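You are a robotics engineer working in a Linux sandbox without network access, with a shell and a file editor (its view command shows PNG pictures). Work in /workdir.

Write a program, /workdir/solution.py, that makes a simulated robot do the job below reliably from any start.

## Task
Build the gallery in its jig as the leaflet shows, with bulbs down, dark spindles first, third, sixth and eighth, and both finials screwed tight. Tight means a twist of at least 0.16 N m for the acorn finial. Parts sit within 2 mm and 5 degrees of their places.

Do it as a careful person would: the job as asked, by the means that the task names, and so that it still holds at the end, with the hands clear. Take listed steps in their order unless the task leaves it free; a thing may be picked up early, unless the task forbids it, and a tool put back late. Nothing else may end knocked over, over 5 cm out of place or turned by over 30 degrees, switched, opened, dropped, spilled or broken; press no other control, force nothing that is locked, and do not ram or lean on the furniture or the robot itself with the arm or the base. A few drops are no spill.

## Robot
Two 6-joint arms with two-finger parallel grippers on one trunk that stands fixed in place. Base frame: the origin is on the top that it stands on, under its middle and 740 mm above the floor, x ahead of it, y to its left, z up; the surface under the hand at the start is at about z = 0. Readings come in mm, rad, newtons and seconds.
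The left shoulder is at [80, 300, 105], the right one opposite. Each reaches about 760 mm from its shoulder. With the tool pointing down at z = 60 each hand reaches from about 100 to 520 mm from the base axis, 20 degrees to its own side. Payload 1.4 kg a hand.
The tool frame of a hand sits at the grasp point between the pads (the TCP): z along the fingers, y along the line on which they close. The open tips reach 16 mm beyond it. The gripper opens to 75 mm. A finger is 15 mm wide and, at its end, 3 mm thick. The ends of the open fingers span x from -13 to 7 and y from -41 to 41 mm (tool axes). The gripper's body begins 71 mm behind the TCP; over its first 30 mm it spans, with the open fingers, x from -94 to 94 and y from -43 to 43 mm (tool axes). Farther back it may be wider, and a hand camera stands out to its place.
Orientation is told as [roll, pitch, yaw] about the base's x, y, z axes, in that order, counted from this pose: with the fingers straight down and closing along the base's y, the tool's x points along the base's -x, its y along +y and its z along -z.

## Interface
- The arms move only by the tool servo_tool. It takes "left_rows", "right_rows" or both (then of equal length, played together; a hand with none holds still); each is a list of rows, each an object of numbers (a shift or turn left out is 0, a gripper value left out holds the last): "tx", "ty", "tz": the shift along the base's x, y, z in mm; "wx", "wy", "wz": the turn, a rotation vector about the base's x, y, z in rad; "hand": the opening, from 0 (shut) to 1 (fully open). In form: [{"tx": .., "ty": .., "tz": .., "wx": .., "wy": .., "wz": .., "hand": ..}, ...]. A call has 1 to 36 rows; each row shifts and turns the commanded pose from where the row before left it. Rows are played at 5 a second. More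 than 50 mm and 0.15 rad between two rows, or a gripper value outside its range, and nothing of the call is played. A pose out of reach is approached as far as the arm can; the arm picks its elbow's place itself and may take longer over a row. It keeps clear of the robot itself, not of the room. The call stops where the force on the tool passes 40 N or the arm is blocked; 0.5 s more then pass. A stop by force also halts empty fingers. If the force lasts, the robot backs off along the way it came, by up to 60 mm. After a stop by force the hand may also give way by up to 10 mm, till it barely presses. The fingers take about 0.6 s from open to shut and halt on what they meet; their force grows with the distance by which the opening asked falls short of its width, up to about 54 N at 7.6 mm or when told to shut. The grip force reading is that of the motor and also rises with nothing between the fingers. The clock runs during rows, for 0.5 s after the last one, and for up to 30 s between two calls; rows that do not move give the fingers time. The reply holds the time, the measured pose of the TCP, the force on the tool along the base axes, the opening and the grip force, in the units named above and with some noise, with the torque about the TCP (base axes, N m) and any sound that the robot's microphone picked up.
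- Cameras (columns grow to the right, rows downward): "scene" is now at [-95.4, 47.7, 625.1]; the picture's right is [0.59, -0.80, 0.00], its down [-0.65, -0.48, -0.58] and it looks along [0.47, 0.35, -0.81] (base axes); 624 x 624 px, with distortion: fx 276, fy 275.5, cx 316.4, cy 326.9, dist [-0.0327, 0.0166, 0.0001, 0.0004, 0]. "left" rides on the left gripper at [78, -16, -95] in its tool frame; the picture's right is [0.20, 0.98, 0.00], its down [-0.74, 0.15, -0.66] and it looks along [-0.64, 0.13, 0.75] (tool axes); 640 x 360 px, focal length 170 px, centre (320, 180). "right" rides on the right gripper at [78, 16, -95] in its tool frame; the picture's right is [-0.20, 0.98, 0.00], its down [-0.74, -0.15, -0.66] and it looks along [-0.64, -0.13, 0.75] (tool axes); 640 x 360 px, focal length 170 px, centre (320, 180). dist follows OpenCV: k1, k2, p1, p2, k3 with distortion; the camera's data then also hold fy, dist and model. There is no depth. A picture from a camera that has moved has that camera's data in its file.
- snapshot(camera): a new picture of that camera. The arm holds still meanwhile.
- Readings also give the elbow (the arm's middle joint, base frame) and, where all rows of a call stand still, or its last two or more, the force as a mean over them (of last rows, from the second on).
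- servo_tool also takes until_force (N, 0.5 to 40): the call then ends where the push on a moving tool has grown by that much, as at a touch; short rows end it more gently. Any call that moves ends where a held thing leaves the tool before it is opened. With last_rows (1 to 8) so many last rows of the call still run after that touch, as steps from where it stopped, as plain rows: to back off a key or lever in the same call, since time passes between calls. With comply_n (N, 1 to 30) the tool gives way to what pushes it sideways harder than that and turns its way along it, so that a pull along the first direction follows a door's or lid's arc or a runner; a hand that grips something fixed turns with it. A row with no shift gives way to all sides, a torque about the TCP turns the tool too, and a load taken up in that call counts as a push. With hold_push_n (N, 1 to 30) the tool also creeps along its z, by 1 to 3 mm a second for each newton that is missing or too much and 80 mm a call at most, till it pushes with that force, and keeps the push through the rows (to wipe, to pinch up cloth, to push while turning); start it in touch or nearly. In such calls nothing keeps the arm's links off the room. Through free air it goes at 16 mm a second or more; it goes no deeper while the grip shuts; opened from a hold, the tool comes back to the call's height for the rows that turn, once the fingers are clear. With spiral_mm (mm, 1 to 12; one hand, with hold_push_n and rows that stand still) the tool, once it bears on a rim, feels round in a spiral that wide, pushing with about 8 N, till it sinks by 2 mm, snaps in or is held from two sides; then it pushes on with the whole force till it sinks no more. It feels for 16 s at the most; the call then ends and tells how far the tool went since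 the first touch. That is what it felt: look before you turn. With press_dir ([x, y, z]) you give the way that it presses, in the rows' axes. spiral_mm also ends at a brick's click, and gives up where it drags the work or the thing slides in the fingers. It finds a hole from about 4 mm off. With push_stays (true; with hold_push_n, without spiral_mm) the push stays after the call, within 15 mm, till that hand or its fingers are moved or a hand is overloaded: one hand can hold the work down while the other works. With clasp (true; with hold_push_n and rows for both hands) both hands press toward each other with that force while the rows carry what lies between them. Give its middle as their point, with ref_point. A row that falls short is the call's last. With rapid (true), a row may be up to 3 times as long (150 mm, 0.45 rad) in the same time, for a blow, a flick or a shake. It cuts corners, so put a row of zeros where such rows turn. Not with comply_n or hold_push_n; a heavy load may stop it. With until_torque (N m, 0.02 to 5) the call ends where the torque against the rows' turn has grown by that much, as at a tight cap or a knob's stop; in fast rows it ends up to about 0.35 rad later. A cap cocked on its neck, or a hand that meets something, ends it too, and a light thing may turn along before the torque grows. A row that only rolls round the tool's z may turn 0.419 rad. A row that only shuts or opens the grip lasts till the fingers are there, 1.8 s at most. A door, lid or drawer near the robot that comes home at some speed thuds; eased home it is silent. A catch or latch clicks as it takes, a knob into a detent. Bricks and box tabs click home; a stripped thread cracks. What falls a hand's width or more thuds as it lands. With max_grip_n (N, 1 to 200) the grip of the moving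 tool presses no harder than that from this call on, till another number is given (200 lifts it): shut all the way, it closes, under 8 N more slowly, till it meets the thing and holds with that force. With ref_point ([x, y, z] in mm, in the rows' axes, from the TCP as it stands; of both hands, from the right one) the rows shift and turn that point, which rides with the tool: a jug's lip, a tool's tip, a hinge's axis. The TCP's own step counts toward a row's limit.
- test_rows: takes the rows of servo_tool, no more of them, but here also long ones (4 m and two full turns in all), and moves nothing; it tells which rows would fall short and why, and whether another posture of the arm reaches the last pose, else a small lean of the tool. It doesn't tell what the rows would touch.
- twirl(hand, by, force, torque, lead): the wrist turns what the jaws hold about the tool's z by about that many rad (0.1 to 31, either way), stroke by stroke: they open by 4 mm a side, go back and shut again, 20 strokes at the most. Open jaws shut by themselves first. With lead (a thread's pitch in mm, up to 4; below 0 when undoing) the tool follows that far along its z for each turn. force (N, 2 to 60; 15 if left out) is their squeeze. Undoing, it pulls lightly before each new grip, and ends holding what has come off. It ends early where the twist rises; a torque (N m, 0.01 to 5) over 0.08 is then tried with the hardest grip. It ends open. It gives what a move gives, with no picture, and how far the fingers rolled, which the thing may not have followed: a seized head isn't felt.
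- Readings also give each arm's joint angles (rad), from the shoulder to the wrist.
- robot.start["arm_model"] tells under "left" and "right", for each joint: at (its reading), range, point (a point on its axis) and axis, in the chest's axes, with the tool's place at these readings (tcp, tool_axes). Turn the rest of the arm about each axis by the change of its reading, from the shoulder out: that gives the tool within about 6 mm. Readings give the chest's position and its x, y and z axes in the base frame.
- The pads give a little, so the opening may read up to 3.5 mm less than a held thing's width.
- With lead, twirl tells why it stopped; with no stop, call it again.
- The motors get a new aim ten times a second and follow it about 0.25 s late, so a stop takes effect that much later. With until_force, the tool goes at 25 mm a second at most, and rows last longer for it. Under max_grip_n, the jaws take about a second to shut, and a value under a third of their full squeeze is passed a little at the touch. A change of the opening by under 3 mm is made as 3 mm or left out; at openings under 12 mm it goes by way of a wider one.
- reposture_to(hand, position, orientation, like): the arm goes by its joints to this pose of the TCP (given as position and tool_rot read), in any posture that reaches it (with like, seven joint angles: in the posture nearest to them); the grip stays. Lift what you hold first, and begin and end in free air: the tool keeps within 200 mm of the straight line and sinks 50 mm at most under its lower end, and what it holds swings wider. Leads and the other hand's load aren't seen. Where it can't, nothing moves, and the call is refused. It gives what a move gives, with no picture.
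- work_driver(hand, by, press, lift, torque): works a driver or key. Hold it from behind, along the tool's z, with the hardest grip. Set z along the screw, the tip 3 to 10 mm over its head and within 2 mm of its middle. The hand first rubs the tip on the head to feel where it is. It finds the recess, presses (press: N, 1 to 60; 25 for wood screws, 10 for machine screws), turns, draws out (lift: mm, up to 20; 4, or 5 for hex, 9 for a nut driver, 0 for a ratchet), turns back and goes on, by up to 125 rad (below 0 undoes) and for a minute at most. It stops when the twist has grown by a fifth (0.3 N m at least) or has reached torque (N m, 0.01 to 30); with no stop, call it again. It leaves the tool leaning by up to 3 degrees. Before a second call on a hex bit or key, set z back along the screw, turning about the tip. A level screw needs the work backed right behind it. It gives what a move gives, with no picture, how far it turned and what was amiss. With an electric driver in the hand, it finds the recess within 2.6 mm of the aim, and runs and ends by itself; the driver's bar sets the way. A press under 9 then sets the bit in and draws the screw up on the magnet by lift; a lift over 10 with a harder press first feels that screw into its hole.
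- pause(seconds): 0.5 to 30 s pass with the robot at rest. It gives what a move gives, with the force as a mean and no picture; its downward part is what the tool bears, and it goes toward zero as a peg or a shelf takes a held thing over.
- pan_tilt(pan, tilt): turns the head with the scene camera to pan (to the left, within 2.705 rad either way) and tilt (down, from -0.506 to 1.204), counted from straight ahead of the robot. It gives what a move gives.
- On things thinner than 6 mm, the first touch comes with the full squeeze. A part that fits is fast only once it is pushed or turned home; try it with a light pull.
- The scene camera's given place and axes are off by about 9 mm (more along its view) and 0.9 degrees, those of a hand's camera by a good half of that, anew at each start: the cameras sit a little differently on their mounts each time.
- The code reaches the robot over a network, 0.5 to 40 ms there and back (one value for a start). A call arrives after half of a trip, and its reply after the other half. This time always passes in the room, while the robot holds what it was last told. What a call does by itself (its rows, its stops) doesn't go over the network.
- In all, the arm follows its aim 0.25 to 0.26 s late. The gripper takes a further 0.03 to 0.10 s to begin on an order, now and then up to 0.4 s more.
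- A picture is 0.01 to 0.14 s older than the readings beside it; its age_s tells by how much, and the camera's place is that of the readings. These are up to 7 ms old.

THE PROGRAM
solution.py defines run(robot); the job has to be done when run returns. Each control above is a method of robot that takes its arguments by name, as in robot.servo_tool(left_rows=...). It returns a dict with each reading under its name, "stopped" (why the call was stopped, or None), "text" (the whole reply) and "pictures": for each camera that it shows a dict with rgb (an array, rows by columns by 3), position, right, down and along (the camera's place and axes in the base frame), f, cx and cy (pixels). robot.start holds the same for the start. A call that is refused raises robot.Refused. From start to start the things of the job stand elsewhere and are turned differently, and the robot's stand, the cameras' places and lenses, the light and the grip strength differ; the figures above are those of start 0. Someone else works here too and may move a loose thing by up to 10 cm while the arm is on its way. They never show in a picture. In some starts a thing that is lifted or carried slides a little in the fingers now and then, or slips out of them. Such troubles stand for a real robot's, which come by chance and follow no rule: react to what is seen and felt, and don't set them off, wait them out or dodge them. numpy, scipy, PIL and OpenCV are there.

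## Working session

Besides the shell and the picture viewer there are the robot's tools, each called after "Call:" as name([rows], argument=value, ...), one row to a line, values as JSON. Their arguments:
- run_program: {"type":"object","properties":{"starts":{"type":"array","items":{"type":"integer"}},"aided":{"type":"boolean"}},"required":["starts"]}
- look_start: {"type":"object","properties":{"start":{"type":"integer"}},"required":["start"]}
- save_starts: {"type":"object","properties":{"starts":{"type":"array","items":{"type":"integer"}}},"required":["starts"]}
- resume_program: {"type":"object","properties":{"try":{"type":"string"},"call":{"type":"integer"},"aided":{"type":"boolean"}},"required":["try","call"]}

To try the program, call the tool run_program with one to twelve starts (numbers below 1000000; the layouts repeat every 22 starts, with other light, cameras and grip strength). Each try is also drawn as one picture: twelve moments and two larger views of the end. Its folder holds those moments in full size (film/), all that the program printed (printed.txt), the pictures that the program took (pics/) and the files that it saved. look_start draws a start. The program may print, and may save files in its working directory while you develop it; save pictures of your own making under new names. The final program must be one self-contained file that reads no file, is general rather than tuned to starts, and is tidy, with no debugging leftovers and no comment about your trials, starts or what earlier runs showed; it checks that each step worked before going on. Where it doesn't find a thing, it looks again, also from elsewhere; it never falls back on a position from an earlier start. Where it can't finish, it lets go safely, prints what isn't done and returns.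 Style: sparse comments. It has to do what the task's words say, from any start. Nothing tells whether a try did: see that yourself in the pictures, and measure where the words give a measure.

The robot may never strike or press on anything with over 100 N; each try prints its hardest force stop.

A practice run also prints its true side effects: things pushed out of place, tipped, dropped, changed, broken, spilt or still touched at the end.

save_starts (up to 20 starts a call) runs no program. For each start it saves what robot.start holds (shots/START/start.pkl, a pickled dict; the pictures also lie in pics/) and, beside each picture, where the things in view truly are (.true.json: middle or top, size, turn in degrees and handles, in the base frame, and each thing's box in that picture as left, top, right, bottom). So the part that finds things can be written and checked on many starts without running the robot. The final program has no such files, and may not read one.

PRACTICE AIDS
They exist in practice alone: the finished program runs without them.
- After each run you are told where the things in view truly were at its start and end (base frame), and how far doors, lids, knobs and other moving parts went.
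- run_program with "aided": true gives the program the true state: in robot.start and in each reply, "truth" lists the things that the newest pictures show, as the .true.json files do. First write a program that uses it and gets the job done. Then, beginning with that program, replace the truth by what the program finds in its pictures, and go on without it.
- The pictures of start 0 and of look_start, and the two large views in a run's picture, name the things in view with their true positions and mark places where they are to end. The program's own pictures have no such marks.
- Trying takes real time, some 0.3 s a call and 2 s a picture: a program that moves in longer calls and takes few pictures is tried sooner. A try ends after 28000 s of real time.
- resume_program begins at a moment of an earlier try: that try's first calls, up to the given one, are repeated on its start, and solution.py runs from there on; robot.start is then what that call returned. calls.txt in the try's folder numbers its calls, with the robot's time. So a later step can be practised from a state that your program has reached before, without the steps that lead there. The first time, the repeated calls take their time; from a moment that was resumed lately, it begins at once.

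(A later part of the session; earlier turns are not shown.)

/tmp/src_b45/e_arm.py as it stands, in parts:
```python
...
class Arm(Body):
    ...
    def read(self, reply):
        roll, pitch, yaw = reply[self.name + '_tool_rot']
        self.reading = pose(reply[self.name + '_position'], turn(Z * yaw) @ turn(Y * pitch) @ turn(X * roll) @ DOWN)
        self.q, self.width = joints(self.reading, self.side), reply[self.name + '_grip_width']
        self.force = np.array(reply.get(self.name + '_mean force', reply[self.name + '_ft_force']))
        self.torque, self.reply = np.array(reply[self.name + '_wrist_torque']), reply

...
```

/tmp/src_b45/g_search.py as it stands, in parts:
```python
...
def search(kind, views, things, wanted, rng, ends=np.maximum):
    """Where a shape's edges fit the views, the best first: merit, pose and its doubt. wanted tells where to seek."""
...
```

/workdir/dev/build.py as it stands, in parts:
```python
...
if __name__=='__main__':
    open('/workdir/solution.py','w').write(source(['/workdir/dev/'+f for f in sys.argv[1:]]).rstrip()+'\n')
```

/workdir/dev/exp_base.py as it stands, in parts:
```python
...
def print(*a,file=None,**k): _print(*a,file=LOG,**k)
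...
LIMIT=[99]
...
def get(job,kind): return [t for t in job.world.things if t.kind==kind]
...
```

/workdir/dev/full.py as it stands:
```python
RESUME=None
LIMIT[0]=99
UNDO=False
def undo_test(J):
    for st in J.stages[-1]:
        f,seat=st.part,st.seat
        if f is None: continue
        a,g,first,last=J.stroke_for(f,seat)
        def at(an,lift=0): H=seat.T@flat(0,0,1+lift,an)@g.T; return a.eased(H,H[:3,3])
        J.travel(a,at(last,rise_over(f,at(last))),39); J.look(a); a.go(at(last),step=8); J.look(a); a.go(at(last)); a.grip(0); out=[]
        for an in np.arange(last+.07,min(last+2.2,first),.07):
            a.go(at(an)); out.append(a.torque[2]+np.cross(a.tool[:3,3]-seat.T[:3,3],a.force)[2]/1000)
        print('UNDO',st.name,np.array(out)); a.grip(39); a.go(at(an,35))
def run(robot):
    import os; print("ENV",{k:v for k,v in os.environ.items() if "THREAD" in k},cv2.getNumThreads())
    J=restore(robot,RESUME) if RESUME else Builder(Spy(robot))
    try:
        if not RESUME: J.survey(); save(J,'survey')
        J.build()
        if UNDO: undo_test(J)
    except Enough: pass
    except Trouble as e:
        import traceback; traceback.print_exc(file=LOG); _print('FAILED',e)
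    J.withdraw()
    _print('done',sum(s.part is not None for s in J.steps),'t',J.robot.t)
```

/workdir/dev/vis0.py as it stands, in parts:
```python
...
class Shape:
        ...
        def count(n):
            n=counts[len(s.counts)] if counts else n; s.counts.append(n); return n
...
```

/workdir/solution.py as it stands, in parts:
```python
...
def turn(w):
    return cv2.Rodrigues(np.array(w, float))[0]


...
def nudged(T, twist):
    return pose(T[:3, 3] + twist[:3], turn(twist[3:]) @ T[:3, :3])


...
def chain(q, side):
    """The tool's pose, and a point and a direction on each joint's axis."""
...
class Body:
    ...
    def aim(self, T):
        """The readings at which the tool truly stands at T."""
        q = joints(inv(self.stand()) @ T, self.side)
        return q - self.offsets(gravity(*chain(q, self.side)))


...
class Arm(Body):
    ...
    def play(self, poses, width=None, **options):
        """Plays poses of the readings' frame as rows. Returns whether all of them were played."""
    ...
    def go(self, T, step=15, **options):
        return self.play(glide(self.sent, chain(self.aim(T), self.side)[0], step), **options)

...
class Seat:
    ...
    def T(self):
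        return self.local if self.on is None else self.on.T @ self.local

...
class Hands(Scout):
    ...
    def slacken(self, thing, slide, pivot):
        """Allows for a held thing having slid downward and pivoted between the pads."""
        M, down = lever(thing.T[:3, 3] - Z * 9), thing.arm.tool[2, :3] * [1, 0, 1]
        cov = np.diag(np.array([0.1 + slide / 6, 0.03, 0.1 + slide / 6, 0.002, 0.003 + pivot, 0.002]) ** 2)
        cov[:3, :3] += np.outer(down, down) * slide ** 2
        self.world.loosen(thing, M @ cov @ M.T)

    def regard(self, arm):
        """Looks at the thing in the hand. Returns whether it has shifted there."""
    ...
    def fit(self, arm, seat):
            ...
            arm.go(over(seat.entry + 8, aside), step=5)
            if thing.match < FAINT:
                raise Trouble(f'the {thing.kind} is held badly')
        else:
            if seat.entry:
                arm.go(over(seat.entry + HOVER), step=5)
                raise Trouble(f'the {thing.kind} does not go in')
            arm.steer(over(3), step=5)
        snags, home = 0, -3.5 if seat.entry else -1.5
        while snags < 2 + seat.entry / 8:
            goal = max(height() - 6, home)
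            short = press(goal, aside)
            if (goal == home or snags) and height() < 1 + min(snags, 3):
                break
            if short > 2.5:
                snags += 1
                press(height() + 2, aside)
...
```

View /tmp/m.png

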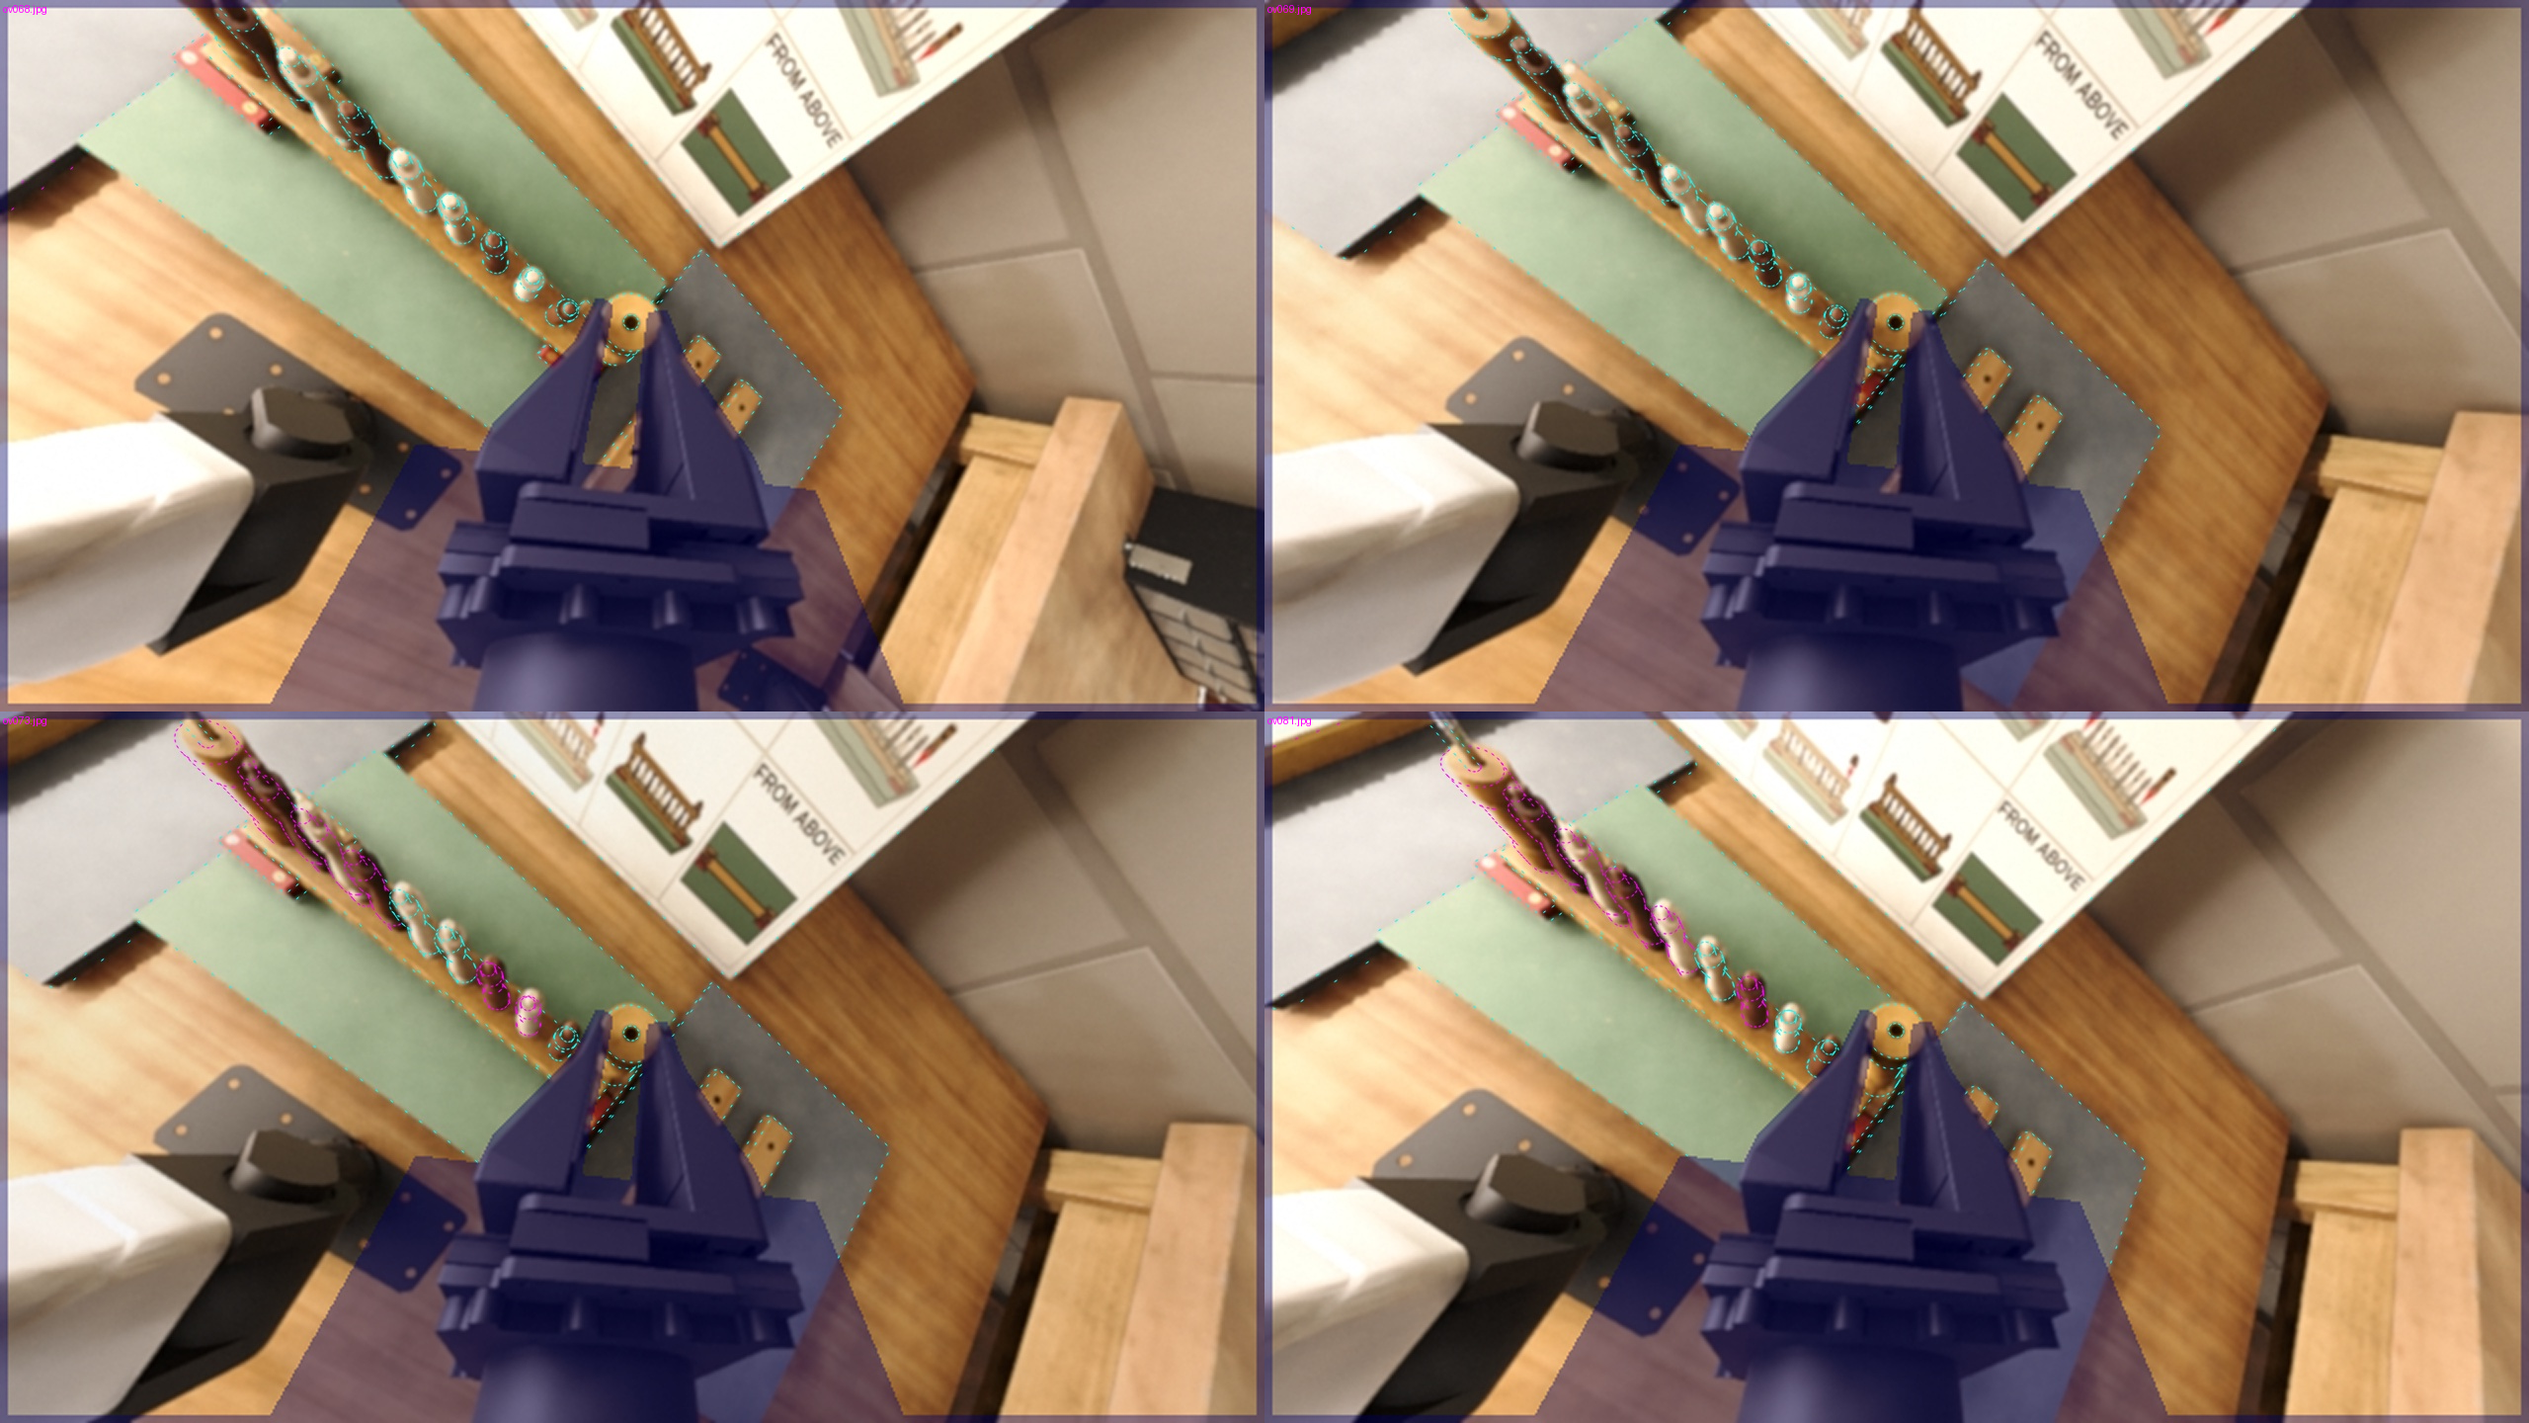

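```bash
cd /workdir && cat > /tmp/snag.py <<'E'
import re,glob
for d in sorted(glob.glob('runs/0[2-4]*/log.txt')):
    L=open(d).read().split('\n'); cur=None
    for l in L:
        if l.startswith('PLAN'):
            m=re.match(r'PLAN (\w+ ?\w*) \[.*lean (\d+) (\w+) tilt (\S+).*(direct|STOP)',l); cur=m and dict(kind=m[1],lean=m[2],tilt=m[4],to=m[5],z=[])
        elif l.startswith('    press') and cur:
            m=re.match(r'    press \[(\d+)\] to z (\S+) miss \[\s*(\S+)\s+(\S+)\s+(\S+)',l)
            if m: cur['z'].append((float(m[2]),float(m[2])+float(m[5])))
        elif l.startswith('LETGO') and cur:
            if cur['kind'].startswith('post') and cur['to']=='direct':
                z=cur['z']; end=z[-1][1]; left=float(re.search(r'left (\S+)',l)[1])
                ups=[round(z[i][1]-end+left) for i in range(1,len(z)-1) if z[i][0]>z[i-1][0]+2]
                ups=[u for u in ups if u<86]
                N=globals().get('N',0)+1
                if len(ups)>=2 or left>3: print(d.split('/')[1],'lean',cur['lean'],'tilt',cur['tilt'],'left',left,'snags at',ups)
            cur=None
print(N)
E
python /tmp/snag.py
```

```text
027_start47 lean 0 tilt 20 left -1.6 snags at [76, 77, 77, 76, 76, 77, 77]
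029_start46 lean 0 tilt 40 left -0.1 snags at [84, 80]
029_start51 lean 90 tilt -50 left 78.8 snags at [78, 79, 75, 78, 78, 74, 78, 78, 77, 78]
030_start45 lean 89 tilt -60 left 0.8 snags at [79, 3, 4, 3, 3, 2, 2, 2, 1]
030_start48 lean 0 tilt 20 left 0.5 snags at [76, 1, 1, 1]
030_start55 lean 0 tilt 30 left -0.3 snags at [77, 0]
034_start57 lean 0 tilt 20 left -0.4 snags at [76, 76]
034_start64 lean 0 tilt 20 left -0.7 snags at [76, 75]
036_start101 lean 0 tilt 20 left 76.5 snags at [76, 76, 76, 76, 76, 77, 75, 76, 75, 75, 75, 76, 75]
036_start105 lean 0 tilt 20 left 0.2 snags at [77, 76, 75]
036_start108 lean 1 tilt 30 left 0.0 snags at [76, 31]
037_start110 lean 1 tilt 20 left 1.8 snags at [59, 60]
037_start112 lean 90 tilt -70 left 1.0 snags at [83, 1]
037_start121 lean 0 tilt 30 left 1.4 snags at [78, 77]
038_start221 lean 0 tilt 30 left 0.2 snags at [76, 76, 77, 76]
039_start111 lean 1 tilt 30 left 2.4 snags at [77, 77]
039_start120 lean 1 tilt 30 left 49.0 snags at [77, 60, 53, 52, 51, 51, 49, 50, 50, 49, 49, 48, 48]
039_start200 lean 90 tilt -70 left 2.4 snags at [77, 78]
039_start205 lean 91 tilt -50 left 2.1 snags at [74, 73]
039_start208 lean 89 tilt 50 left 0.2 snags at [78, 78, 78, 77, 78, 78, 78, 78]
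039_start208 lean 1 tilt 30 left -0.2 snags at [82, 1]
041_start315 lean 90 tilt -50 left 2.5 snags at [85, 77, 77]
043_start120 lean 90 tilt 50 left 2.8 snags at [83, 78, 78, 79, 77, 78, 78, 78]
043_start46 lean 90 tilt -70 left 1.0 snags at [81, 2]
045_start400 lean 90 tilt 50 left 1.1 snags at [77, 78, 78, 77, 77]
045_start403 lean 91 tilt -50 left 79.0 snags at [80, 79, 79, 79, 79, 79, 79, 78, 78, 78, 78, 78, 78]
045_start408 lean 0 tilt 30 left 0.6 snags at [81, 77]
045_start410 lean 1 tilt 50 left 0.8 snags at [80, 0]
143
```

```bash
cd /workdir && for r in 036_start101 045_start400 043_start120; do echo == $r; awk '/^PLAN post/{p=1} p{print} /^LETGO post/{p=0}' runs/$r/log.txt | grep -v "^  also" | cut -c1-135 | awk '/press/{ split($0,a,"to z "); z=a[2]+0; if (z<160) next } {print}' | sed 's/ ji.*\(\*po[0-9]*\).* \(\[[^[]*\)$/ \1 \2/' | head -75; done; grep CHECKPOINT runs/045_start400/log.txt runs/043_start120/log.txt runs/045_start403/log.txt | grep "post\|spindle 1\|spindle 8"
```

```text
== 036_start101
PLAN post [329. 700.  39.] lean 0 left tilt 20 cost 0.2 z [ 0.2   0.28 -0.94] yz 0.00 direct 0.1s
  look 60 [306] t460 [-0.5  0.8 -0.5  0.1  0.5  1.5] to84 po87 po86 fi94 fi98 bo87 
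  look 61 [309] t462 [ 0.7 -0.5 -0.2 -0.9  0.2 -1.8] to81 po82 po84 fi98 fi98 bo85 
  look 62 [317] t471 [ 0.2  0.1 -0.2 -0.1  0.6  0.9] *po75 [-0.  -0.3  0.3  4.1 -6.3 -1.5
  look 63 [319] t473 [-0.2  0.4  0.   0.6  0.2  0.5] *po72 [-0.  -0.1  0.   0.9 -0.6 -0.3
    press [324] to z 190.3 miss [-0.8 -1.9  2.4  0.8  0.7 -7.9] F [-1. -1.  7.] w 22.8
  look 64 [327] t480 [ 0.4 -0.1 -0.1 -0.2 -0.4 -0.6] *po75 [ 0.  -0.   0.   0.5  0.3 -0.2]
    press [332] to z 190.1 miss [-0.1  0.1 -0.6 -3.3 -0.5  1.5] F [3. 2. 3.] w 22.8
    press [333] to z 184.0 miss [-0.1  0.5  0.6 -3.4 -0.5  1.7] F [2. 1. 1.] w 22.8
    press [334] to z 179.1 miss [-0.4  0.4  3.4  0.6 -5.7  2.6] F [ 2. -0.  9.] w 22.8
    press [335] to z 185.0 miss [ 0.1  0.5  0.1 -0.6 -4.3  1.1] F [-3. -2. -2.] w 22.8
  look 65 [336] t487 [-0.1  0.2  0.2  1.2 -0.3  0.3] *po72 [-0.   0.  -0.  -0.3  0.2  0.1]
    press [337] to z 179.7 miss [ 0.  -0.3  3.   3.3 -5.3  0.4] F [ 2.  1. 10.] w 22.8
    press [338] to z 185.2 miss [ 0.6  0.2  0.1  1.5 -2.5 -0.8] F [-3. -0. -3.] w 22.8
  look 66 [339] t490 [ 0.1  0.4 -0.1  0.3  0.1  0.8] *po73 [-0.   0.  -0.  -0.5 -0.8  0.2]
    press [340] to z 179.9 miss [ 0.2  0.1  2.7  4.1 -3.   0.4] F [2. 1. 8.] w 22.8
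    press [341] to z 185.1 miss [ 1.2 -0.1  0.4  2.5 -2.2 -0. ] F [-3. -1. -3.] w 22.8
  look 67 [342] t493 [-0.   0.2  0.   0.   0.   0.2] *po71 [ 0.   0.  -0.  -0.7 -0.4  0.3
    press [343] to z 179.7 miss [-0.4  1.2  3.2  5.8 -4.7 -0.7] F [2. 2. 8.] w 22.8
    press [344] to z 185.5 miss [ 0.1  0.6 -0.   6.1 -2.8 -2.2] F [-3.  0. -3.] w 22.8
  look 68 [345] t496 [-0.   0.   0.1 -0.1 -0.2  0.4] *po71 [ 0.   0.  -0.  -0.4 -0.1  0.1
    press [346] to z 179.9 miss [-1.1 -0.3  3.1  4.4 -0.2  1.8] F [1. 0. 9.] w 22.8
    press [347] to z 185.5 miss [ 0.3 -0.7 -0.1  4.4 -0.3 -1. ] F [-3. -2. -3.] w 22.8
  look 69 [348] t500 [-0.1 -0.1 -0.  -0.2  0.6 -0.9] *po72 [ 0.   0.  -0.  -0.4  0.2  0.1]
    press [349] to z 179.7 miss [ 0.9 -0.1  3.3  5.  -2.5 -0.9] F [0. 0. 8.] w 22.8
    press [350] to z 185.5 miss [ 1.5  0.5  0.4  4.1 -2.3 -1. ] F [-3. -2. -4.] w 22.8
  look 70 [351] t503 [ 0.1 -0.2 -0.1 -0.3  0.2 -0.6] *po71 [-0.   0.  -0.  -0.1 -0.2  0.1]
    press [352] to z 180.3 miss [-0.8  0.4  2.8  2.2  1.9 -2.7] F [1. 1. 6.] w 22.8
    press [353] to z 177.8 miss [-1.5  0.4  4.6  7.8 -2.6 -7.3] F [-3. -1. 11.] w 22.8
    press [354] to z 184.9 miss [-0.2 -0.1 -0.7  1.3  2.4 -1. ] F [-0.  0. -2.] w 22.8
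  look 71 [355] t507 [ 0.1  0.3 -0.1  1.1  0.2  0.3] *po74 [-0.   0.  -0.  -0.8 -0.4  0.3
    press [356] to z 178.6 miss [ 0.3 -0.9  3.8  1.9 -7.8  0.1] F [ 1. -1. 11.] w 22.8
    press [357] to z 184.9 miss [ 0.6 -0.   0.  -2.7 -5.9  0.3] F [-3. -2. -3.] w 22.8
  look 72 [358] t510 [ 0.1 -0.3  0.2 -0.9 -1.4 -0.8] *po75 [ 0.   0.  -0.  -0.1  0.2  0. ]
    press [359] to z 179.1 miss [  0.2   0.8   3.2   2.9 -10.9  -3.5] F [ 1. -0. 11.] w 22.8
    press [360] to z 184.8 miss [ 0.6  0.7 -0.7  4.5 -6.4 -4. ] F [-3.  0. -2.] w 22.8
  look 73 [361] t512 [ 0.1  0.3 -0.1 -0.2 -0.2  2.1] *po74 [-0.1  0.  -0.  -0.5 -1.1  0.2]
    press [362] to z 178.7 miss [-1.1 -0.9  3.9  4.9 -5.  -3. ] F [ 0.  1. 13.] w 22.8
    press [363] to z 185.1 miss [-0.1 -0.4 -0.5  1.6 -2.  -2.7] F [-4. -1. -4.] w 22.8
  look 74 [364] t516 [-0.2  0.1 -0.  -0.1  0.7 -0. ] *po76 [-0.   0.   0.  -0.6 -0.3  0.2]
    press [365] to z 178.9 miss [ 0.7 -0.4  3.1  5.5 -7.8 -1.6] F [-2. -1. 10.] w 22.8
    press [366] to z 184.5 miss [ 1.2 -0.6 -0.3  3.8 -5.  -3.8] F [-3. -3. -4.] w 22.8
  look 75 [367] t518 [ 0.1 -0.2  0.1  0.2 -0.8 -1. ] *po71 [-0.   0.  -0.  -0.2 -0.2  0.1]
    press [368] to z 178.7 miss [-0.8  0.7  3.7  8.2 -9.4 -6.2] F [ 0.  2. 12.] w 22.8
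    press [369] to z 184.9 miss [-0.2  0.7  0.   8.  -4.  -6.3] F [-3. -2. -3.] w 22.8
  look 76 [370] t521 [ 0.1  0.3 -0.   0.5 -0.2  1.2] *po71 [ 0.  -0.  -0.   0.2  0.5 -0.1]
    press [371] to z 179.5 miss [-0.2 -1.6  3.2  6.4 -2.9 -3.5] F [ 2. -0. 10.] w 22.8
    press [372] to z 185.2 miss [-0.1 -0.1 -1.3  2.6 -0.8  0.6] F [-3. -2. -3.] w 22.8
  look 77 [373] t524 [-0.1 -0.2 -0.  -0.3  0.4 -1.1] *po71 [-0.   0.  -0.  -0.4 -0.4  0.2
    press [374] to z 185.9 miss [ 1.5  1.3 -0.2  4.7 -0.6 -3.7] F [4. 1. 1.] w 22.8
  look 78 [377] t528 [-0.1  0.2 -0.1  0.7  0.4  0.3] ji92 fo89 to87 po96 po89 fi81 fi83 sp80 sp78 le66 bo100 
LETGO post left 76.5 [ 0.03 -0.64  0.01] match 0.89
PLAN post [227. 753.  39.] lean 1 left tilt 20 cost 0.2 z [ 0.12  0.33 -0.94] yz 0.00 direct 0.1s
  look 79 [380] t533 [-0.1  0.1 -0.4 -0.7  0.9  1.7] po87 fi88 fi94 bo100 
  look 80 [383] t534 [ 0.5 -0.5 -0.1 -1.3  0.5 -0.9] to100 po87 fi95 fi94 bo100 
  look 81 [390] t545 [ 0.5 -0.2 -0.5  0.7  1.7 -1.6] *po73 [ 0.6 -0.3  0.3  6.3 -2.1 -2.3]
  look 82 [392] t546 [ 0.1  0.  -0.   0.1  0.3 -0.1] *po75 [ 0.1 -0.1 -0.   2.5  3.6 -0.9]
    press [400] to z 189.8 miss [-0.4  1.2  2.7 -3.8  0.9  6.4] F [ 0. -0.  9.] w 21.2
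  look 83 [403] t554 [ 0.4 -0.2 -0.2  0.2  0.6 -1.3] *po77 [ 0.1 -0.1 -0.   1.8  3.9 -0.6]
    press [408] to z 189.4 miss [-1.6  0.7  2.8 -0.6 -0.  -2.6] F [ 0. -1. 11.] w 21.2
  look 84 [411] t560 [-0.3 -0.3  0.2 -0.8 -0.2 -1.4] *po78 [-0.1  0.   0.1 -0.1 -0.4  0. ]
    press [415] to z 189.4 miss [-2.   0.8  3.  -3.7 -6.3  4.1] F [-0. -0. 13.] w 21.2
  look 85 [418] t566 [ 0.3  0.2 -0.2  0.8  0.5  1.1] *po79 [ 0.   0.   0.   0.4  1.7 -0.1]
    press [424] to z 189.6 miss [-1.1 -0.2  2.9 -3.2 -6.8 -5.3] F [ 1.  1. 11.] w 21.2
  look 86 [427] t572 [ 0.  -0.2  0.  -0.4 -0.4 -1.6] *po78 [-0.   0.   0.   0.   0.9 -0. ]
    press [432] to z 189.7 miss [ 0.   0.1 -0.3  2.6  9.8  1. ] F [ 2. -2.  3.] w 21.2
    press [433] to z 183.6 miss [-0.5  0.2  0.3  0.   8.3  1.3] F [ 3. -1.  2.] w 21.2
    press [434] to z 178.2 miss [-0.8  0.5  1.1 -2.4  4.6  4.4] F [ 1. -1.  2.] w 21.2
    press [435] to z 173.5 miss [-1.  -0.5 -0.2 -1.6  7.2  0.8] F [4. 0. 1.] w 21.2
    press [436] to z 167.6 miss [-0.8 -0.   0.1 -0.7  9.8  3.2] F [ 3. -1.  2.] w 21.2
    press [437] to z 161.9 miss [-1.  -0.3 -0.4 -1.9  3.8  1.5] F [ 3. -0.  1.] w 21.2
  look 87 [449] t594 [-0.2 -0.2  0.2 -0.5 -1.3  2.1] *po56 [-0. -0.  0. -0. -0.  0.]
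  look 88 [454] t599 [-0.3 -0.7 -0.1  0.4  0.4 -2.3] ji88 fo81 po84 st96 sp79 sp90 sp90 sp76 le91 
LETGO post left -0.0 [0.24 1.28 0.04] match 0.84
== 045_start400
PLAN post [130. 674.  11.] lean 90 left tilt 50 cost 2.5 z [ 0.6   0.22 -0.77] yz -0.00 direct 0.4s
  look 64 [323] t470 [ 0.4 -0.5 -0.5 -1.1  2.1  0. ] ji68 fo70 to73 po80 bo95 
  look 65 [326] t472 [ 0.5  0.  -0.1  0.6  1.9 -0.2] ji46 to64 po81 bo97 
  look 66 [335] t487 [ 0.3 -0.  -0.  -1.4 -1.4  0.5] ji82 fo64 to87 *po53 fi92 st97 sp96 sp98 sp93 sp97 sp91 sp78 sp94 sp87 le63 bo100 
  look 67 [337] t490 [-0.2  0.2 -0.1  0.5 -0.9 -0.3] *po50 [
    press [340] to z 189.0 miss [-1.   0.1 -0.1  0.6 -3.8 -3.6] F [2. 4. 2.] w 21.1
    press [341] to z 182.7 miss [-0.6 -0.6  1.3  2.1 -7.1 -3.8] F [1. 4. 3.] w 21.1
    press [342] to z 177.9 miss [  2.5  -0.4   5.7  -2.2 -32.2  -7. ] F [-1.  3. 11.] w 21.1
    press [343] to z 185.8 miss [  0.1   0.   -0.6   0.1 -10.4  -3.9] F [-1. -1. -2.] w 21.1
  look 68 [344] t498 [-0.4 -0.2  0.1 -1.   0.3  1. ] *po52 [
    press [345] to z 179.3 miss [  2.9  -0.8   4.4   1.8 -35.1  -7.8] F [-1.  5.  9.] w 21.1
    press [346] to z 185.9 miss [  0.4  -0.4  -0.5   3.2 -10.2  -5.8] F [-2. -2. -3.] w 21.1
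  look 69 [347] t502 [-0.3 -0.2 -0.1  0.8 -2.2  1. ] *po56 [
    press [348] to z 179.5 miss [  3.6  -1.5   4.5   1.4 -33.7  -4.4] F [-2.  3.  9.] w 21.1
    press [349] to z 186.1 miss [ -0.4  -0.6  -0.3   0.7 -10.1  -2.5] F [-2. -4. -3.] w 21.1
  look 70 [350] t506 [ 0.7 -0.1 -0.1 -0.5 -0.7 -2.2] ji87 fo63 to79 *po49 fi84 st99 sp91 sp96 sp93 sp97 sp91 sp77 sp93 sp83 le56 bo100 
    press [351] to z 179.8 miss [  1.6   0.    3.9   0.3 -25.2  -8.8] F [0. 1. 7.] w 21.1
    press [352] to z 177.3 miss [  3.5  -0.    6.1   0.4 -39.8  -6.6] F [-3.  1.  6.] w 21.1
    press [353] to z 174.8 miss [  4.8  -0.1   8.3  -0.  -50.3  -5.2] F [-1.  3. 10.] w 21.1
    press [354] to z 185.0 miss [-0.3 -0.2 -0.4  0.2 -6.2 -7.9] F [1. 3. 1.] w 21.1
  look 71 [355] t513 [-0.1  0.1  0.  -0.6 -0.4  1.3] *po49 [
    press [356] to z 178.7 miss [  1.6  -1.6   4.9  -7.2 -29.9  -7.3] F [-1.  4. 11.] w 21.1
    press [357] to z 185.7 miss [-0.1 -1.1 -0.6 -3.5 -7.8 -5.9] F [-2. -4. -3.] w 21.1
  look 72 [358] t517 [-0.3  0.4  0.3 -0.9 -0.6  1.1] *po55 [
    press [359] to z 179.4 miss [-0.1  0.3  0.2 -5.6 -9.  -7.1] F [2. 3. 2.] w 21.1
    press [360] to z 173.6 miss [ 0.1  0.1  0.4 -2.8 -8.3 -9.2] F [-0.  1.  1.] w 21.1
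    press [361] to z 168.0 miss [ 0.2 -0.5  1.5 -3.7 -7.3 -9.1] F [0. 2. 2.] w 21.1
    press [362] to z 165.5 miss [  0.7  -1.    0.1  -0.6 -15.9  -7.1] F [1. 2. 1.] w 21.1
  look 73 [377] t538 [ 0.3  0.3 -0.4 -0.6 -1.2  0. ] ji85 fo69 to71 po63 fi93 st79 sp73 sp87 sp95 sp93 sp92 sp80 sp97 sp84 le57 bo100 
LETGO post left 1.1 [ 0. -0.  0.] match 0.63
PLAN post [353. 670.  39.] lean 1 left tilt 20 cost 0.2 z [ 0.22  0.27 -0.94] yz 0.00 direct 0.2s
  look 74 [381] t545 [-1.   0.9 -0.2 -0.4  0.9  1.5] to87 po85 fi96 fi97 le90 bo81 
  look 75 [383] t546 [ 0.2 -0.   0.   0.3 -0.3 -0.4] to75 po86 fi100 fi99 bo48 
  look 76 [391] t557 [ 0.5  0.1 -0.2 -0.2  1.4 -0.9] *po80 [ 1.   0.3 -0.1  2.6  9.5 -1. ]
  look 77 [393] t558 [ 0.  -0.3 -0.1 -0.2  0.9 -2.3] *po83 [ 0.2 -0.  -0.1  0.7  5.7 -0.3]
    press [396] to z 189.3 miss [ 0.2  0.9 -0.6  1.3  3.4  3. ] F [ 3. -3.  3.] w 21.6
    press [397] to z 182.8 miss [-0.3  1.3  0.1 -0.9  1.1  1.7] F [ 2. -2.  2.] w 21.6
    press [398] to z 177.1 miss [-0.9 -0.1  1.6 -2.4 -4.2 -1.5] F [0. 0. 2.] w 21.6
    press [399] to z 174.6 miss [-0.7  0.3  1.1 -4.9 -5.2 -0.7] F [-1.  0.  1.] w 21.6
    press [400] to z 169.8 miss [-0.2  0.6  0.8 -0.3  2.2  1.8] F [ 3. -0.  2.] w 21.6
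    press [401] to z 164.7 miss [-0.4  0.6  0.2 -2.9  0.7  1.1] F [ 3. -0.  2.] w 21.6
  look 78 [415] t581 [-0.2 -0.1  0.4  1.1 -1.3 -0.2] ji93 fo57 po76 st95 sp85 sp92 sp94 sp88 le100 
LETGO post left -1.1 [0.3  1.38 0.03] match 0.76
== 043_start120
PLAN post [134. 679.  12.] lean 90 left tilt 50 cost 2.5 z [ 0.64  0.01 -0.77] yz -0.00 direct 0.4s
  look 86 [360] t513 [-0.5  0.3 -0.7  3.2  3.7  0.7] ji50 to83 po72 bo86 
  look 87 [362] t514 [ 0.3  0.  -0.3 -0.6 -0.1 -0.4] ji58 to74 po80 bo90 
  look 88 [370] t527 [-0.  -0.2 -0.2 -2.6 -1.5 -0.5] ji84 fo71 to86 *po68 fi94 st91 sp96 sp92 sp96 sp89 sp88 sp70 sp92 sp80 le94 bo100 
  look 89 [372] t530 [-0.1  0.4 -0.   1.8 -1.  -0.1] ji88 fo66 to86 *po58 fi89 st90 sp97 sp94 sp95 sp89 sp85 sp69 sp94 sp67 le95 bo100 
    press [377] to z 188.9 miss [  3.    0.2   3.9   4.9 -24.7  -2.8] F [-1.  3.  6.] w 21.2
    press [378] to z 186.4 miss [  5.3   0.2   6.1   4.3 -44.1  -5.9] F [-0.  0.  5.] w 21.2
    press [379] to z 183.9 miss [  6.4   0.1   7.8   4.5 -55.8  -7.7] F [-1.  2.  9.] w 21.2
  look 90 [382] t540 [ 0.1  0.  -0.3 -2.2 -0.1  0.4] ji85 fo73 to86 *po60 fi94 st91 sp98 sp91 sp96 sp88 sp92 sp74 sp93 sp62 le93 bo100 
    press [385] to z 188.1 miss [ 1.1 -0.   1.2  4.8 -9.1 -1.8] F [1. 2. 2.] w 21.2
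    press [386] to z 185.6 miss [ 0.6  0.8  0.2 -0.2 -7.1  0.8] F [-0.  0.  1.] w 21.2
    press [387] to z 179.9 miss [  1.3   0.1   2.7   0.5 -13.1  -1.6] F [-0.  2.  6.] w 21.2
    press [388] to z 177.4 miss [  2.2   0.3   5.1  -7.7 -30.4  -0.1] F [-1.  2.  7.] w 21.2
    press [389] to z 184.8 miss [ 0.1  0.5 -0.8  4.2 -6.  -3.1] F [-1. -2. -2.] w 21.2
  look 91 [390] t549 [-0.4 -0.6 -0.3 -0.2 -2.5 -0.2] *po69 [ 0. 
    press [391] to z 178.1 miss [  2.3  -0.4   4.8  -4.  -27.   -4. ] F [-1.  4.  8.] w 21.2
    press [392] to z 185.2 miss [ 0.6  0.5 -0.5  5.1 -9.2 -2.3] F [-3. -4. -3.] w 21.2
  look 92 [393] t553 [-0.5  0.  -0.4 -0.9 -1.7 -0.8] *po68 [ 0. 
    press [394] to z 178.7 miss [  3.2  -0.3   4.6  -0.5 -24.7  -1.1] F [-0.  4.  8.] w 21.2
    press [395] to z 185.6 miss [ 0.7  0.   0.1 -0.3 -8.6  3. ] F [-1. -3. -2.] w 21.2
  look 93 [396] t558 [-0.3  0.1 -0.3  0.  -1.7  1.8] ji79 fo58 to86 *po58 fi94 st92 sp93 sp91 sp94 sp86 sp86 sp63 sp93 sp58 le88 bo100 
    press [397] to z 179.8 miss [ -0.4   0.7   2.8   2.6 -16.1   4.6] F [0. 3. 6.] w 21.2
    press [398] to z 177.3 miss [  3.1   0.7   5.4   2.4 -29.7  -1.6] F [-1.  3. 10.] w 21.2
    press [399] to z 184.9 miss [ 1.2  0.2 -1.5 10.8 -6.6 -3.8] F [ 0. -1. -2.] w 21.2
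  look 94 [400] t563 [-0.7  0.  -0.1  0.3 -2.1 -0.9] *po67 [ 0. 
    press [401] to z 177.7 miss [  1.9  -1.4   5.1   0.4 -23.8  -4.8] F [-2.  0.  8.] w 21.2
    press [402] to z 185.1 miss [-0.1 -0.7 -1.1  2.2 -7.3 -3.3] F [-1. -1. -3.] w 21.2
  look 95 [403] t567 [-0.3  0.5 -0.3 -0.7 -1.2  2. ] *po66 [-0. 
    press [404] to z 178.1 miss [  2.6   0.4   4.3   2.4 -31.4  -1.5] F [-0.  3.  8.] w 21.2
    press [405] to z 184.7 miss [-0.3  0.9 -0.1  1.6 -3.5  1.9] F [-1. -4. -2.] w 21.2
  look 96 [406] t571 [ 0.8  0.2  0.6 -0.3 -0.5  0.3] ji86 fo67 to86 *po63 fi85 st89 sp89 sp95 sp96 sp92 sp78 sp66 sp91 sp69 le86 bo100 
    press [407] to z 179.4 miss [  0.6   1.    3.4   4.4 -14.8  -0.4] F [-2.  2.  6.] w 21.2
    press [408] to z 176.9 miss [  3.9   1.1   5.9   3.7 -35.   -4.8] F [-2.  2.  9.] w 21.2
    press [409] to z 185.1 miss [-0.6  1.9 -1.1  9.7  5.4  4.8] F [-1. -1. -1.] w 21.2
  look 97 [410] t577 [ 0.3 -0.9 -0.4 -0.3 -1.1 -4.1] ji75 fo60 to82 *po65 fi95 st89 sp88 sp93 sp96 sp90 sp88 sp65 sp91 sp64 le91 bo100 
    press [411] to z 177.8 miss [-1.8  0.1  0.5  4.5 11.9  4.6] F [1. 1. 1.] w 21.2
    press [412] to z 172.3 miss [-2.2  0.4  0.1  0.4  8.9  6.4] F [2. 2. 2.] w 21.2
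    press [413] to z 166.4 miss [-1.9 -0.4  0.4  1.   9.1  3.3] F [3. 3. 2.] w 21.2
    press [414] to z 160.9 miss [-2.4 -0.6 -0.3 -0.6  8.1  4.6] F [1. 2. 2.] w 21.2
  look 98 [428] t597 [ 1.8 -0.3  0.4 -2.5 -0.5 -2. ] ji78 fo48 to56 po59 fi89 st78 sp77 sp84 sp92 sp90 sp85 sp69 sp93 sp67 le91 bo95 
  look 99 [431] t602 [ 0.5 -0.3 -0.  -0.5  0.8 -2.8] ji91 fo65 to94 po83 po75 fi85 sp78 sp84 sp88 sp93 sp84 sp98 le77 bo91 
VERIFY post True 0.75
LETGO post left 2.8 [0.17 0.52 0.02] match 0.75
PLAN post [296. 753.  40.] lean 2 left tilt 30 cost 0.4 z [ 0.23  0.47 -0.85] yz 0.00 direct 0.1s
  look 106 [446] t631 [-0.9  0.6  0.1  0.9  0.7  2.6] po88 fi91 fi92 bo100 
  look 107 [448] t632 [ 0.2 -0.2 -0.4 -1.3  0.2 -1. ] po89 fi98 fi90 bo97 
  look 108 [457] t644 [ 0.5  0.2 -0.2  0.1  0.6 -1.4] *po71 [  1.2   0.    0.8  -5.5 -13.9   3.1]
  look 109 [459] t646 [-0.   0.1 -0.1  0.3  1.5 -0.1] *po71 [-0.1  0.1  0.1 -2.1 -5.5  1.2]
    press [463] to z 189.6 miss [-1.1 -0.2 -0.2 -6.3 -1.4  3.1] F [ 3. -0.  1.] w 22.1
    press [464] to z 182.8 miss [-1.  -0.4  0.7 -7.5 -3.3  1.6] F [3. 0. 6.] w 22.1
    press [465] to z 177.0 miss [  1.   -3.4   3.4 -18.8 -17.2  -3.2] F [-0.  1.  5.] w 21.8
    press [466] to z 174.5 miss [  3.   -5.5   5.4 -29.9 -34.2  -5.5] F [ 0. -0. 10.] w 21.8
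    press [467] to z 173.4 miss [  1.   -3.2   5.2 -19.7 -22.5  -3.2] F [-0.  2. 13.] w 21.8
    press [468] to z 180.2 miss [  1.9  -2.6   0.9 -13.  -12.9  -3.6] F [-3.  1. -4.] w 21.7
  look 110 [469] t655 [-0.2 -0.4 -0.1 -1.8 -0.5 -0.1] *po68 [ 2.7 -0.  -1.4  0.  57.7  0.3]
    press [470] to z 174.5 miss [-0.2 -0.8 -0.1 -3.2  2.7  1. ] F [ 2. -1.  1.] w 21.7
    press [471] to z 167.8 miss [ 0.  -0.6  2.7 -8.2 -2.5  1. ] F [ 0. -0.  6.] w 21.7
    press [472] to z 165.3 miss [  0.6  -0.5   3.  -14.7  -8.5   2.9] F [ 2. -0.  6.] w 21.7
    press [473] to z 161.8 miss [  0.3  -0.8   2.2 -12.2  -9.2  -1.2] F [1. 1. 4.] w 21.7
  look 111 [490] t677 [-0.1  0.5 -0.1 -0.6 -0.6  2.6] ji77 fo60 po70 st93 sp78 sp85 sp90 sp73 le94 
LETGO post left 0.3 [0. 0. 0.] match 0.70
runs/045_start400/log.txt:CHECKPOINT spindle 8 call 117 t 233
runs/045_start400/log.txt:CHECKPOINT spindle 1 call 318 t 459
runs/045_start400/log.txt:CHECKPOINT end post 2 call 377 t 538
runs/045_start400/log.txt:CHECKPOINT end post 1 call 415 t 581
runs/043_start120/log.txt:CHECKPOINT spindle 8 call 120 t 223
runs/043_start120/log.txt:CHECKPOINT spindle 1 call 344 t 484
runs/043_start120/log.txt:CHECKPOINT end post 2 call 431 t 602
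runs/043_start120/log.txt:CHECKPOINT end post 1 call 490 t 677
runs/045_start403/log.txt:CHECKPOINT spindle 8 call 103 t 226
runs/045_start403/log.txt:CHECKPOINT spindle 1 call 285 t 443
runs/045_start403/log.txt:CHECKPOINT end post 2 call 332 t 493
runs/045_start403/log.txt:CHECKPOINT end post 1 call 426 t 610
```

```bash
cd /workdir && cat dev/build.py && cat > dev/exp14.py <<'E'
RESUME='/workdir/runs/045_start403/end_post_2.pkl'
LIMIT[0]=11
def HOOK(L):
    s,arm,seat,thing,over,height,press=[L[k] for k in 'self arm seat thing over height press'.split()]
    if thing.kind!='post' or not seat.entry: return
    rng=np.random.default_rng(3); u=seat.on.T[:3,0]; v=seat.on.T[:3,1]; zero=np.zeros(3); res={}
    def lift(h,aside=zero):
        arm.go(nudged(over(h,aside),arm.allowance),step=5)
    def sweep(h,d,depth):
        arm.go(nudged(over(h+1.5,d),arm.allowance),step=5)
        arm.go(nudged(over(h-depth,-d),arm.allowance),step=0.7)
    def star(h,r,depth):
        pts=[]
        for k in range(3):
            d=turn(Z*k*np.pi/3*2)@u*r
            pts+=[over(h-depth,d*f) for f in (.5,1,1,.5,0,-.5,-1,-1,-.5,0)]
        arm.play([chain(arm.aim(nudged(T,arm.allowance)),arm.side)[0] for T in pts])
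    def circle(h,r,depth):
        arm.play([chain(arm.aim(nudged(over(h-depth,turn(Z*k*0.8)@u*r*min(k/3,1,(30-k)/16)),arm.allowance)),arm.side)[0] for k in range(31)])
    names=['B2','S','C','B3']; n=0
    for trial in range(60):
        if n>=20: break
        lift(81); 
        s.slacken(thing,0,0.03); s.regard(arm)
        off=turn(Z*rng.uniform(0,6.28))@X*rng.uniform(0,1.5)
        lift(80,off); lift(74,off); h=height()
        if h<75.3:
            print('TRIAL natural pass',off.round(1),'%.1f'%h); continue
        name=names[n%4]; n+=1; out=[]
        lift(h+1,off); h=max(h,76)+0.3
        for k in range(3):
            if name=='B2': sweep(h,u*2*(-1)**k,2)
            if name=='B3': sweep(h,u*3.2*(-1)**k,1.5)
            if name=='S': star(h,2.5,1.2)
            if name=='C': circle(h,2.5,1.2)
            h1=height(); lift(h-4); h2=height(); out.append('%.1f/%.1f'%(h1-h,h2-h))
            if h2<h-2.6: break
            lift(h+1)
        ok=h2<h-2.6; res.setdefault(name,[]).append(k+1 if ok else 9)
        print('TRIAL',name,off.round(1),'h %.1f'%h,out,'OK' if ok else 'stuck')
    print('RESULT',res); lift(81); s.slacken(thing,0,0.03); s.regard(arm)
E
cat > /tmp/hook.py <<'E'
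s=open('/workdir/solution.py').read()
a="        snags, home = 0,"
assert s.count(a)==1
open('/workdir/solution.py','w').write(s.replace(a,"        HOOK(dict(locals()))\n"+a))
E
python dev/build.py devlib.py exp_base.py full.py exp14.py && python /tmp/hook.py && python -c "import ast;ast.parse(open('solution.py').read())"
```

```text
import sys,glob,os
def source(extra=()):
    return ''.join(open(f).read() for f in sorted(glob.glob('/workdir/src/[a-y]_*.py'))+list(extra))
if __name__=='__main__':
    open('/workdir/solution.py','w').write(source(['/workdir/dev/'+f for f in sys.argv[1:]]).rstrip()+'\n')
```

Call:
resume_program(try="045_start403", call=332)

```text
start 403: the program ran to its end; ended at 2132 s after 812 calls; force stops 1, the hardest at 40 N; side effects: none; picture: runs/046_start403/film.png
truly, at the start (base frame, mm): gallery jig middle [235.0, 330.0, 18.0], turned -90.0 degrees; gallery foot rail middle [235.0, 550.0, 62.0], turned 0.0 degrees; gallery top rail middle [235.0, 625.0, 17.0], turned 0.0 degrees; end post middle [102.0, 831.0, 11.0], turned -171.0 degrees; end post middle [254.0, 781.0, 39.0], turned -116.0 degrees; dark spindle middle [135.0, 90.0, 51.0], turned -90.0 degrees; dark spindle middle [190.0, 90.0, 51.0], turned -90.0 degrees; dark spindle middle [245.0, 90.0, 51.0], turned -90.0 degrees; dark spindle middle [300.0, 90.0, 51.0], turned -90.0 degrees; pale spindle middle [135.0, 15.0, 51.0], turned -90.0 degrees; pale spindle middle [190.0, 15.0, 51.0], turned -90.0 degrees; pale spindle middle [245.0, 15.0, 51.0], turned -90.0 degrees; pale spindle middle [300.0, 15.0, 51.0], turned -90.0 degrees; acorn finial middle [327.0, 821.0, 13.0], turned 134.0 degrees; acorn finial middle [431.0, 727.0, 12.0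], turned -95.0 degrees; gallery leaflet middle [515.0, 356.0, 133.0], turned -90.0 degrees
truly, at the end (base frame, mm): gallery jig middle [235.0, 330.0, 18.0], turned -90.0 degrees; gallery foot rail middle [235.0, 330.0, 79.0], turned 90.0 degrees; gallery top rail middle [235.0, 625.0, 17.0], turned 0.0 degrees; end post middle [235.0, 203.0, 76.0], turned -83.0 degrees; dark spindle middle [235.0, 372.0, 76.0], turned 70.0 degrees; dark spindle middle [126.0, 278.0, 27.0], turned -53.0 degrees; dark spindle middle [235.0, 232.0, 76.0], turned -55.0 degrees; pale spindle middle [235.0, 400.0, 76.0], turned 74.0 degrees; pale spindle middle [235.0, 344.0, 76.0], turned 59.0 degrees; pale spindle middle [235.0, 316.0, 76.0], turned -51.0 degrees; pale spindle middle [235.0, 260.0, 76.0], turned -45.0 degrees; left gallery parts board middle [235.0, 645.0, 5.0], turned -90.0 degrees; gallery leaflet middle [515.0, 356.0, 133.0], turned -90.0 degrees
truly, parts that move: vice jaw slides from 0 (shut) to 80 (open) mm: -0 at the start, -0 to -0 on the way, -0 at the end
FAILED there is no grasp for the spindle
done 10 t 2132.2
```

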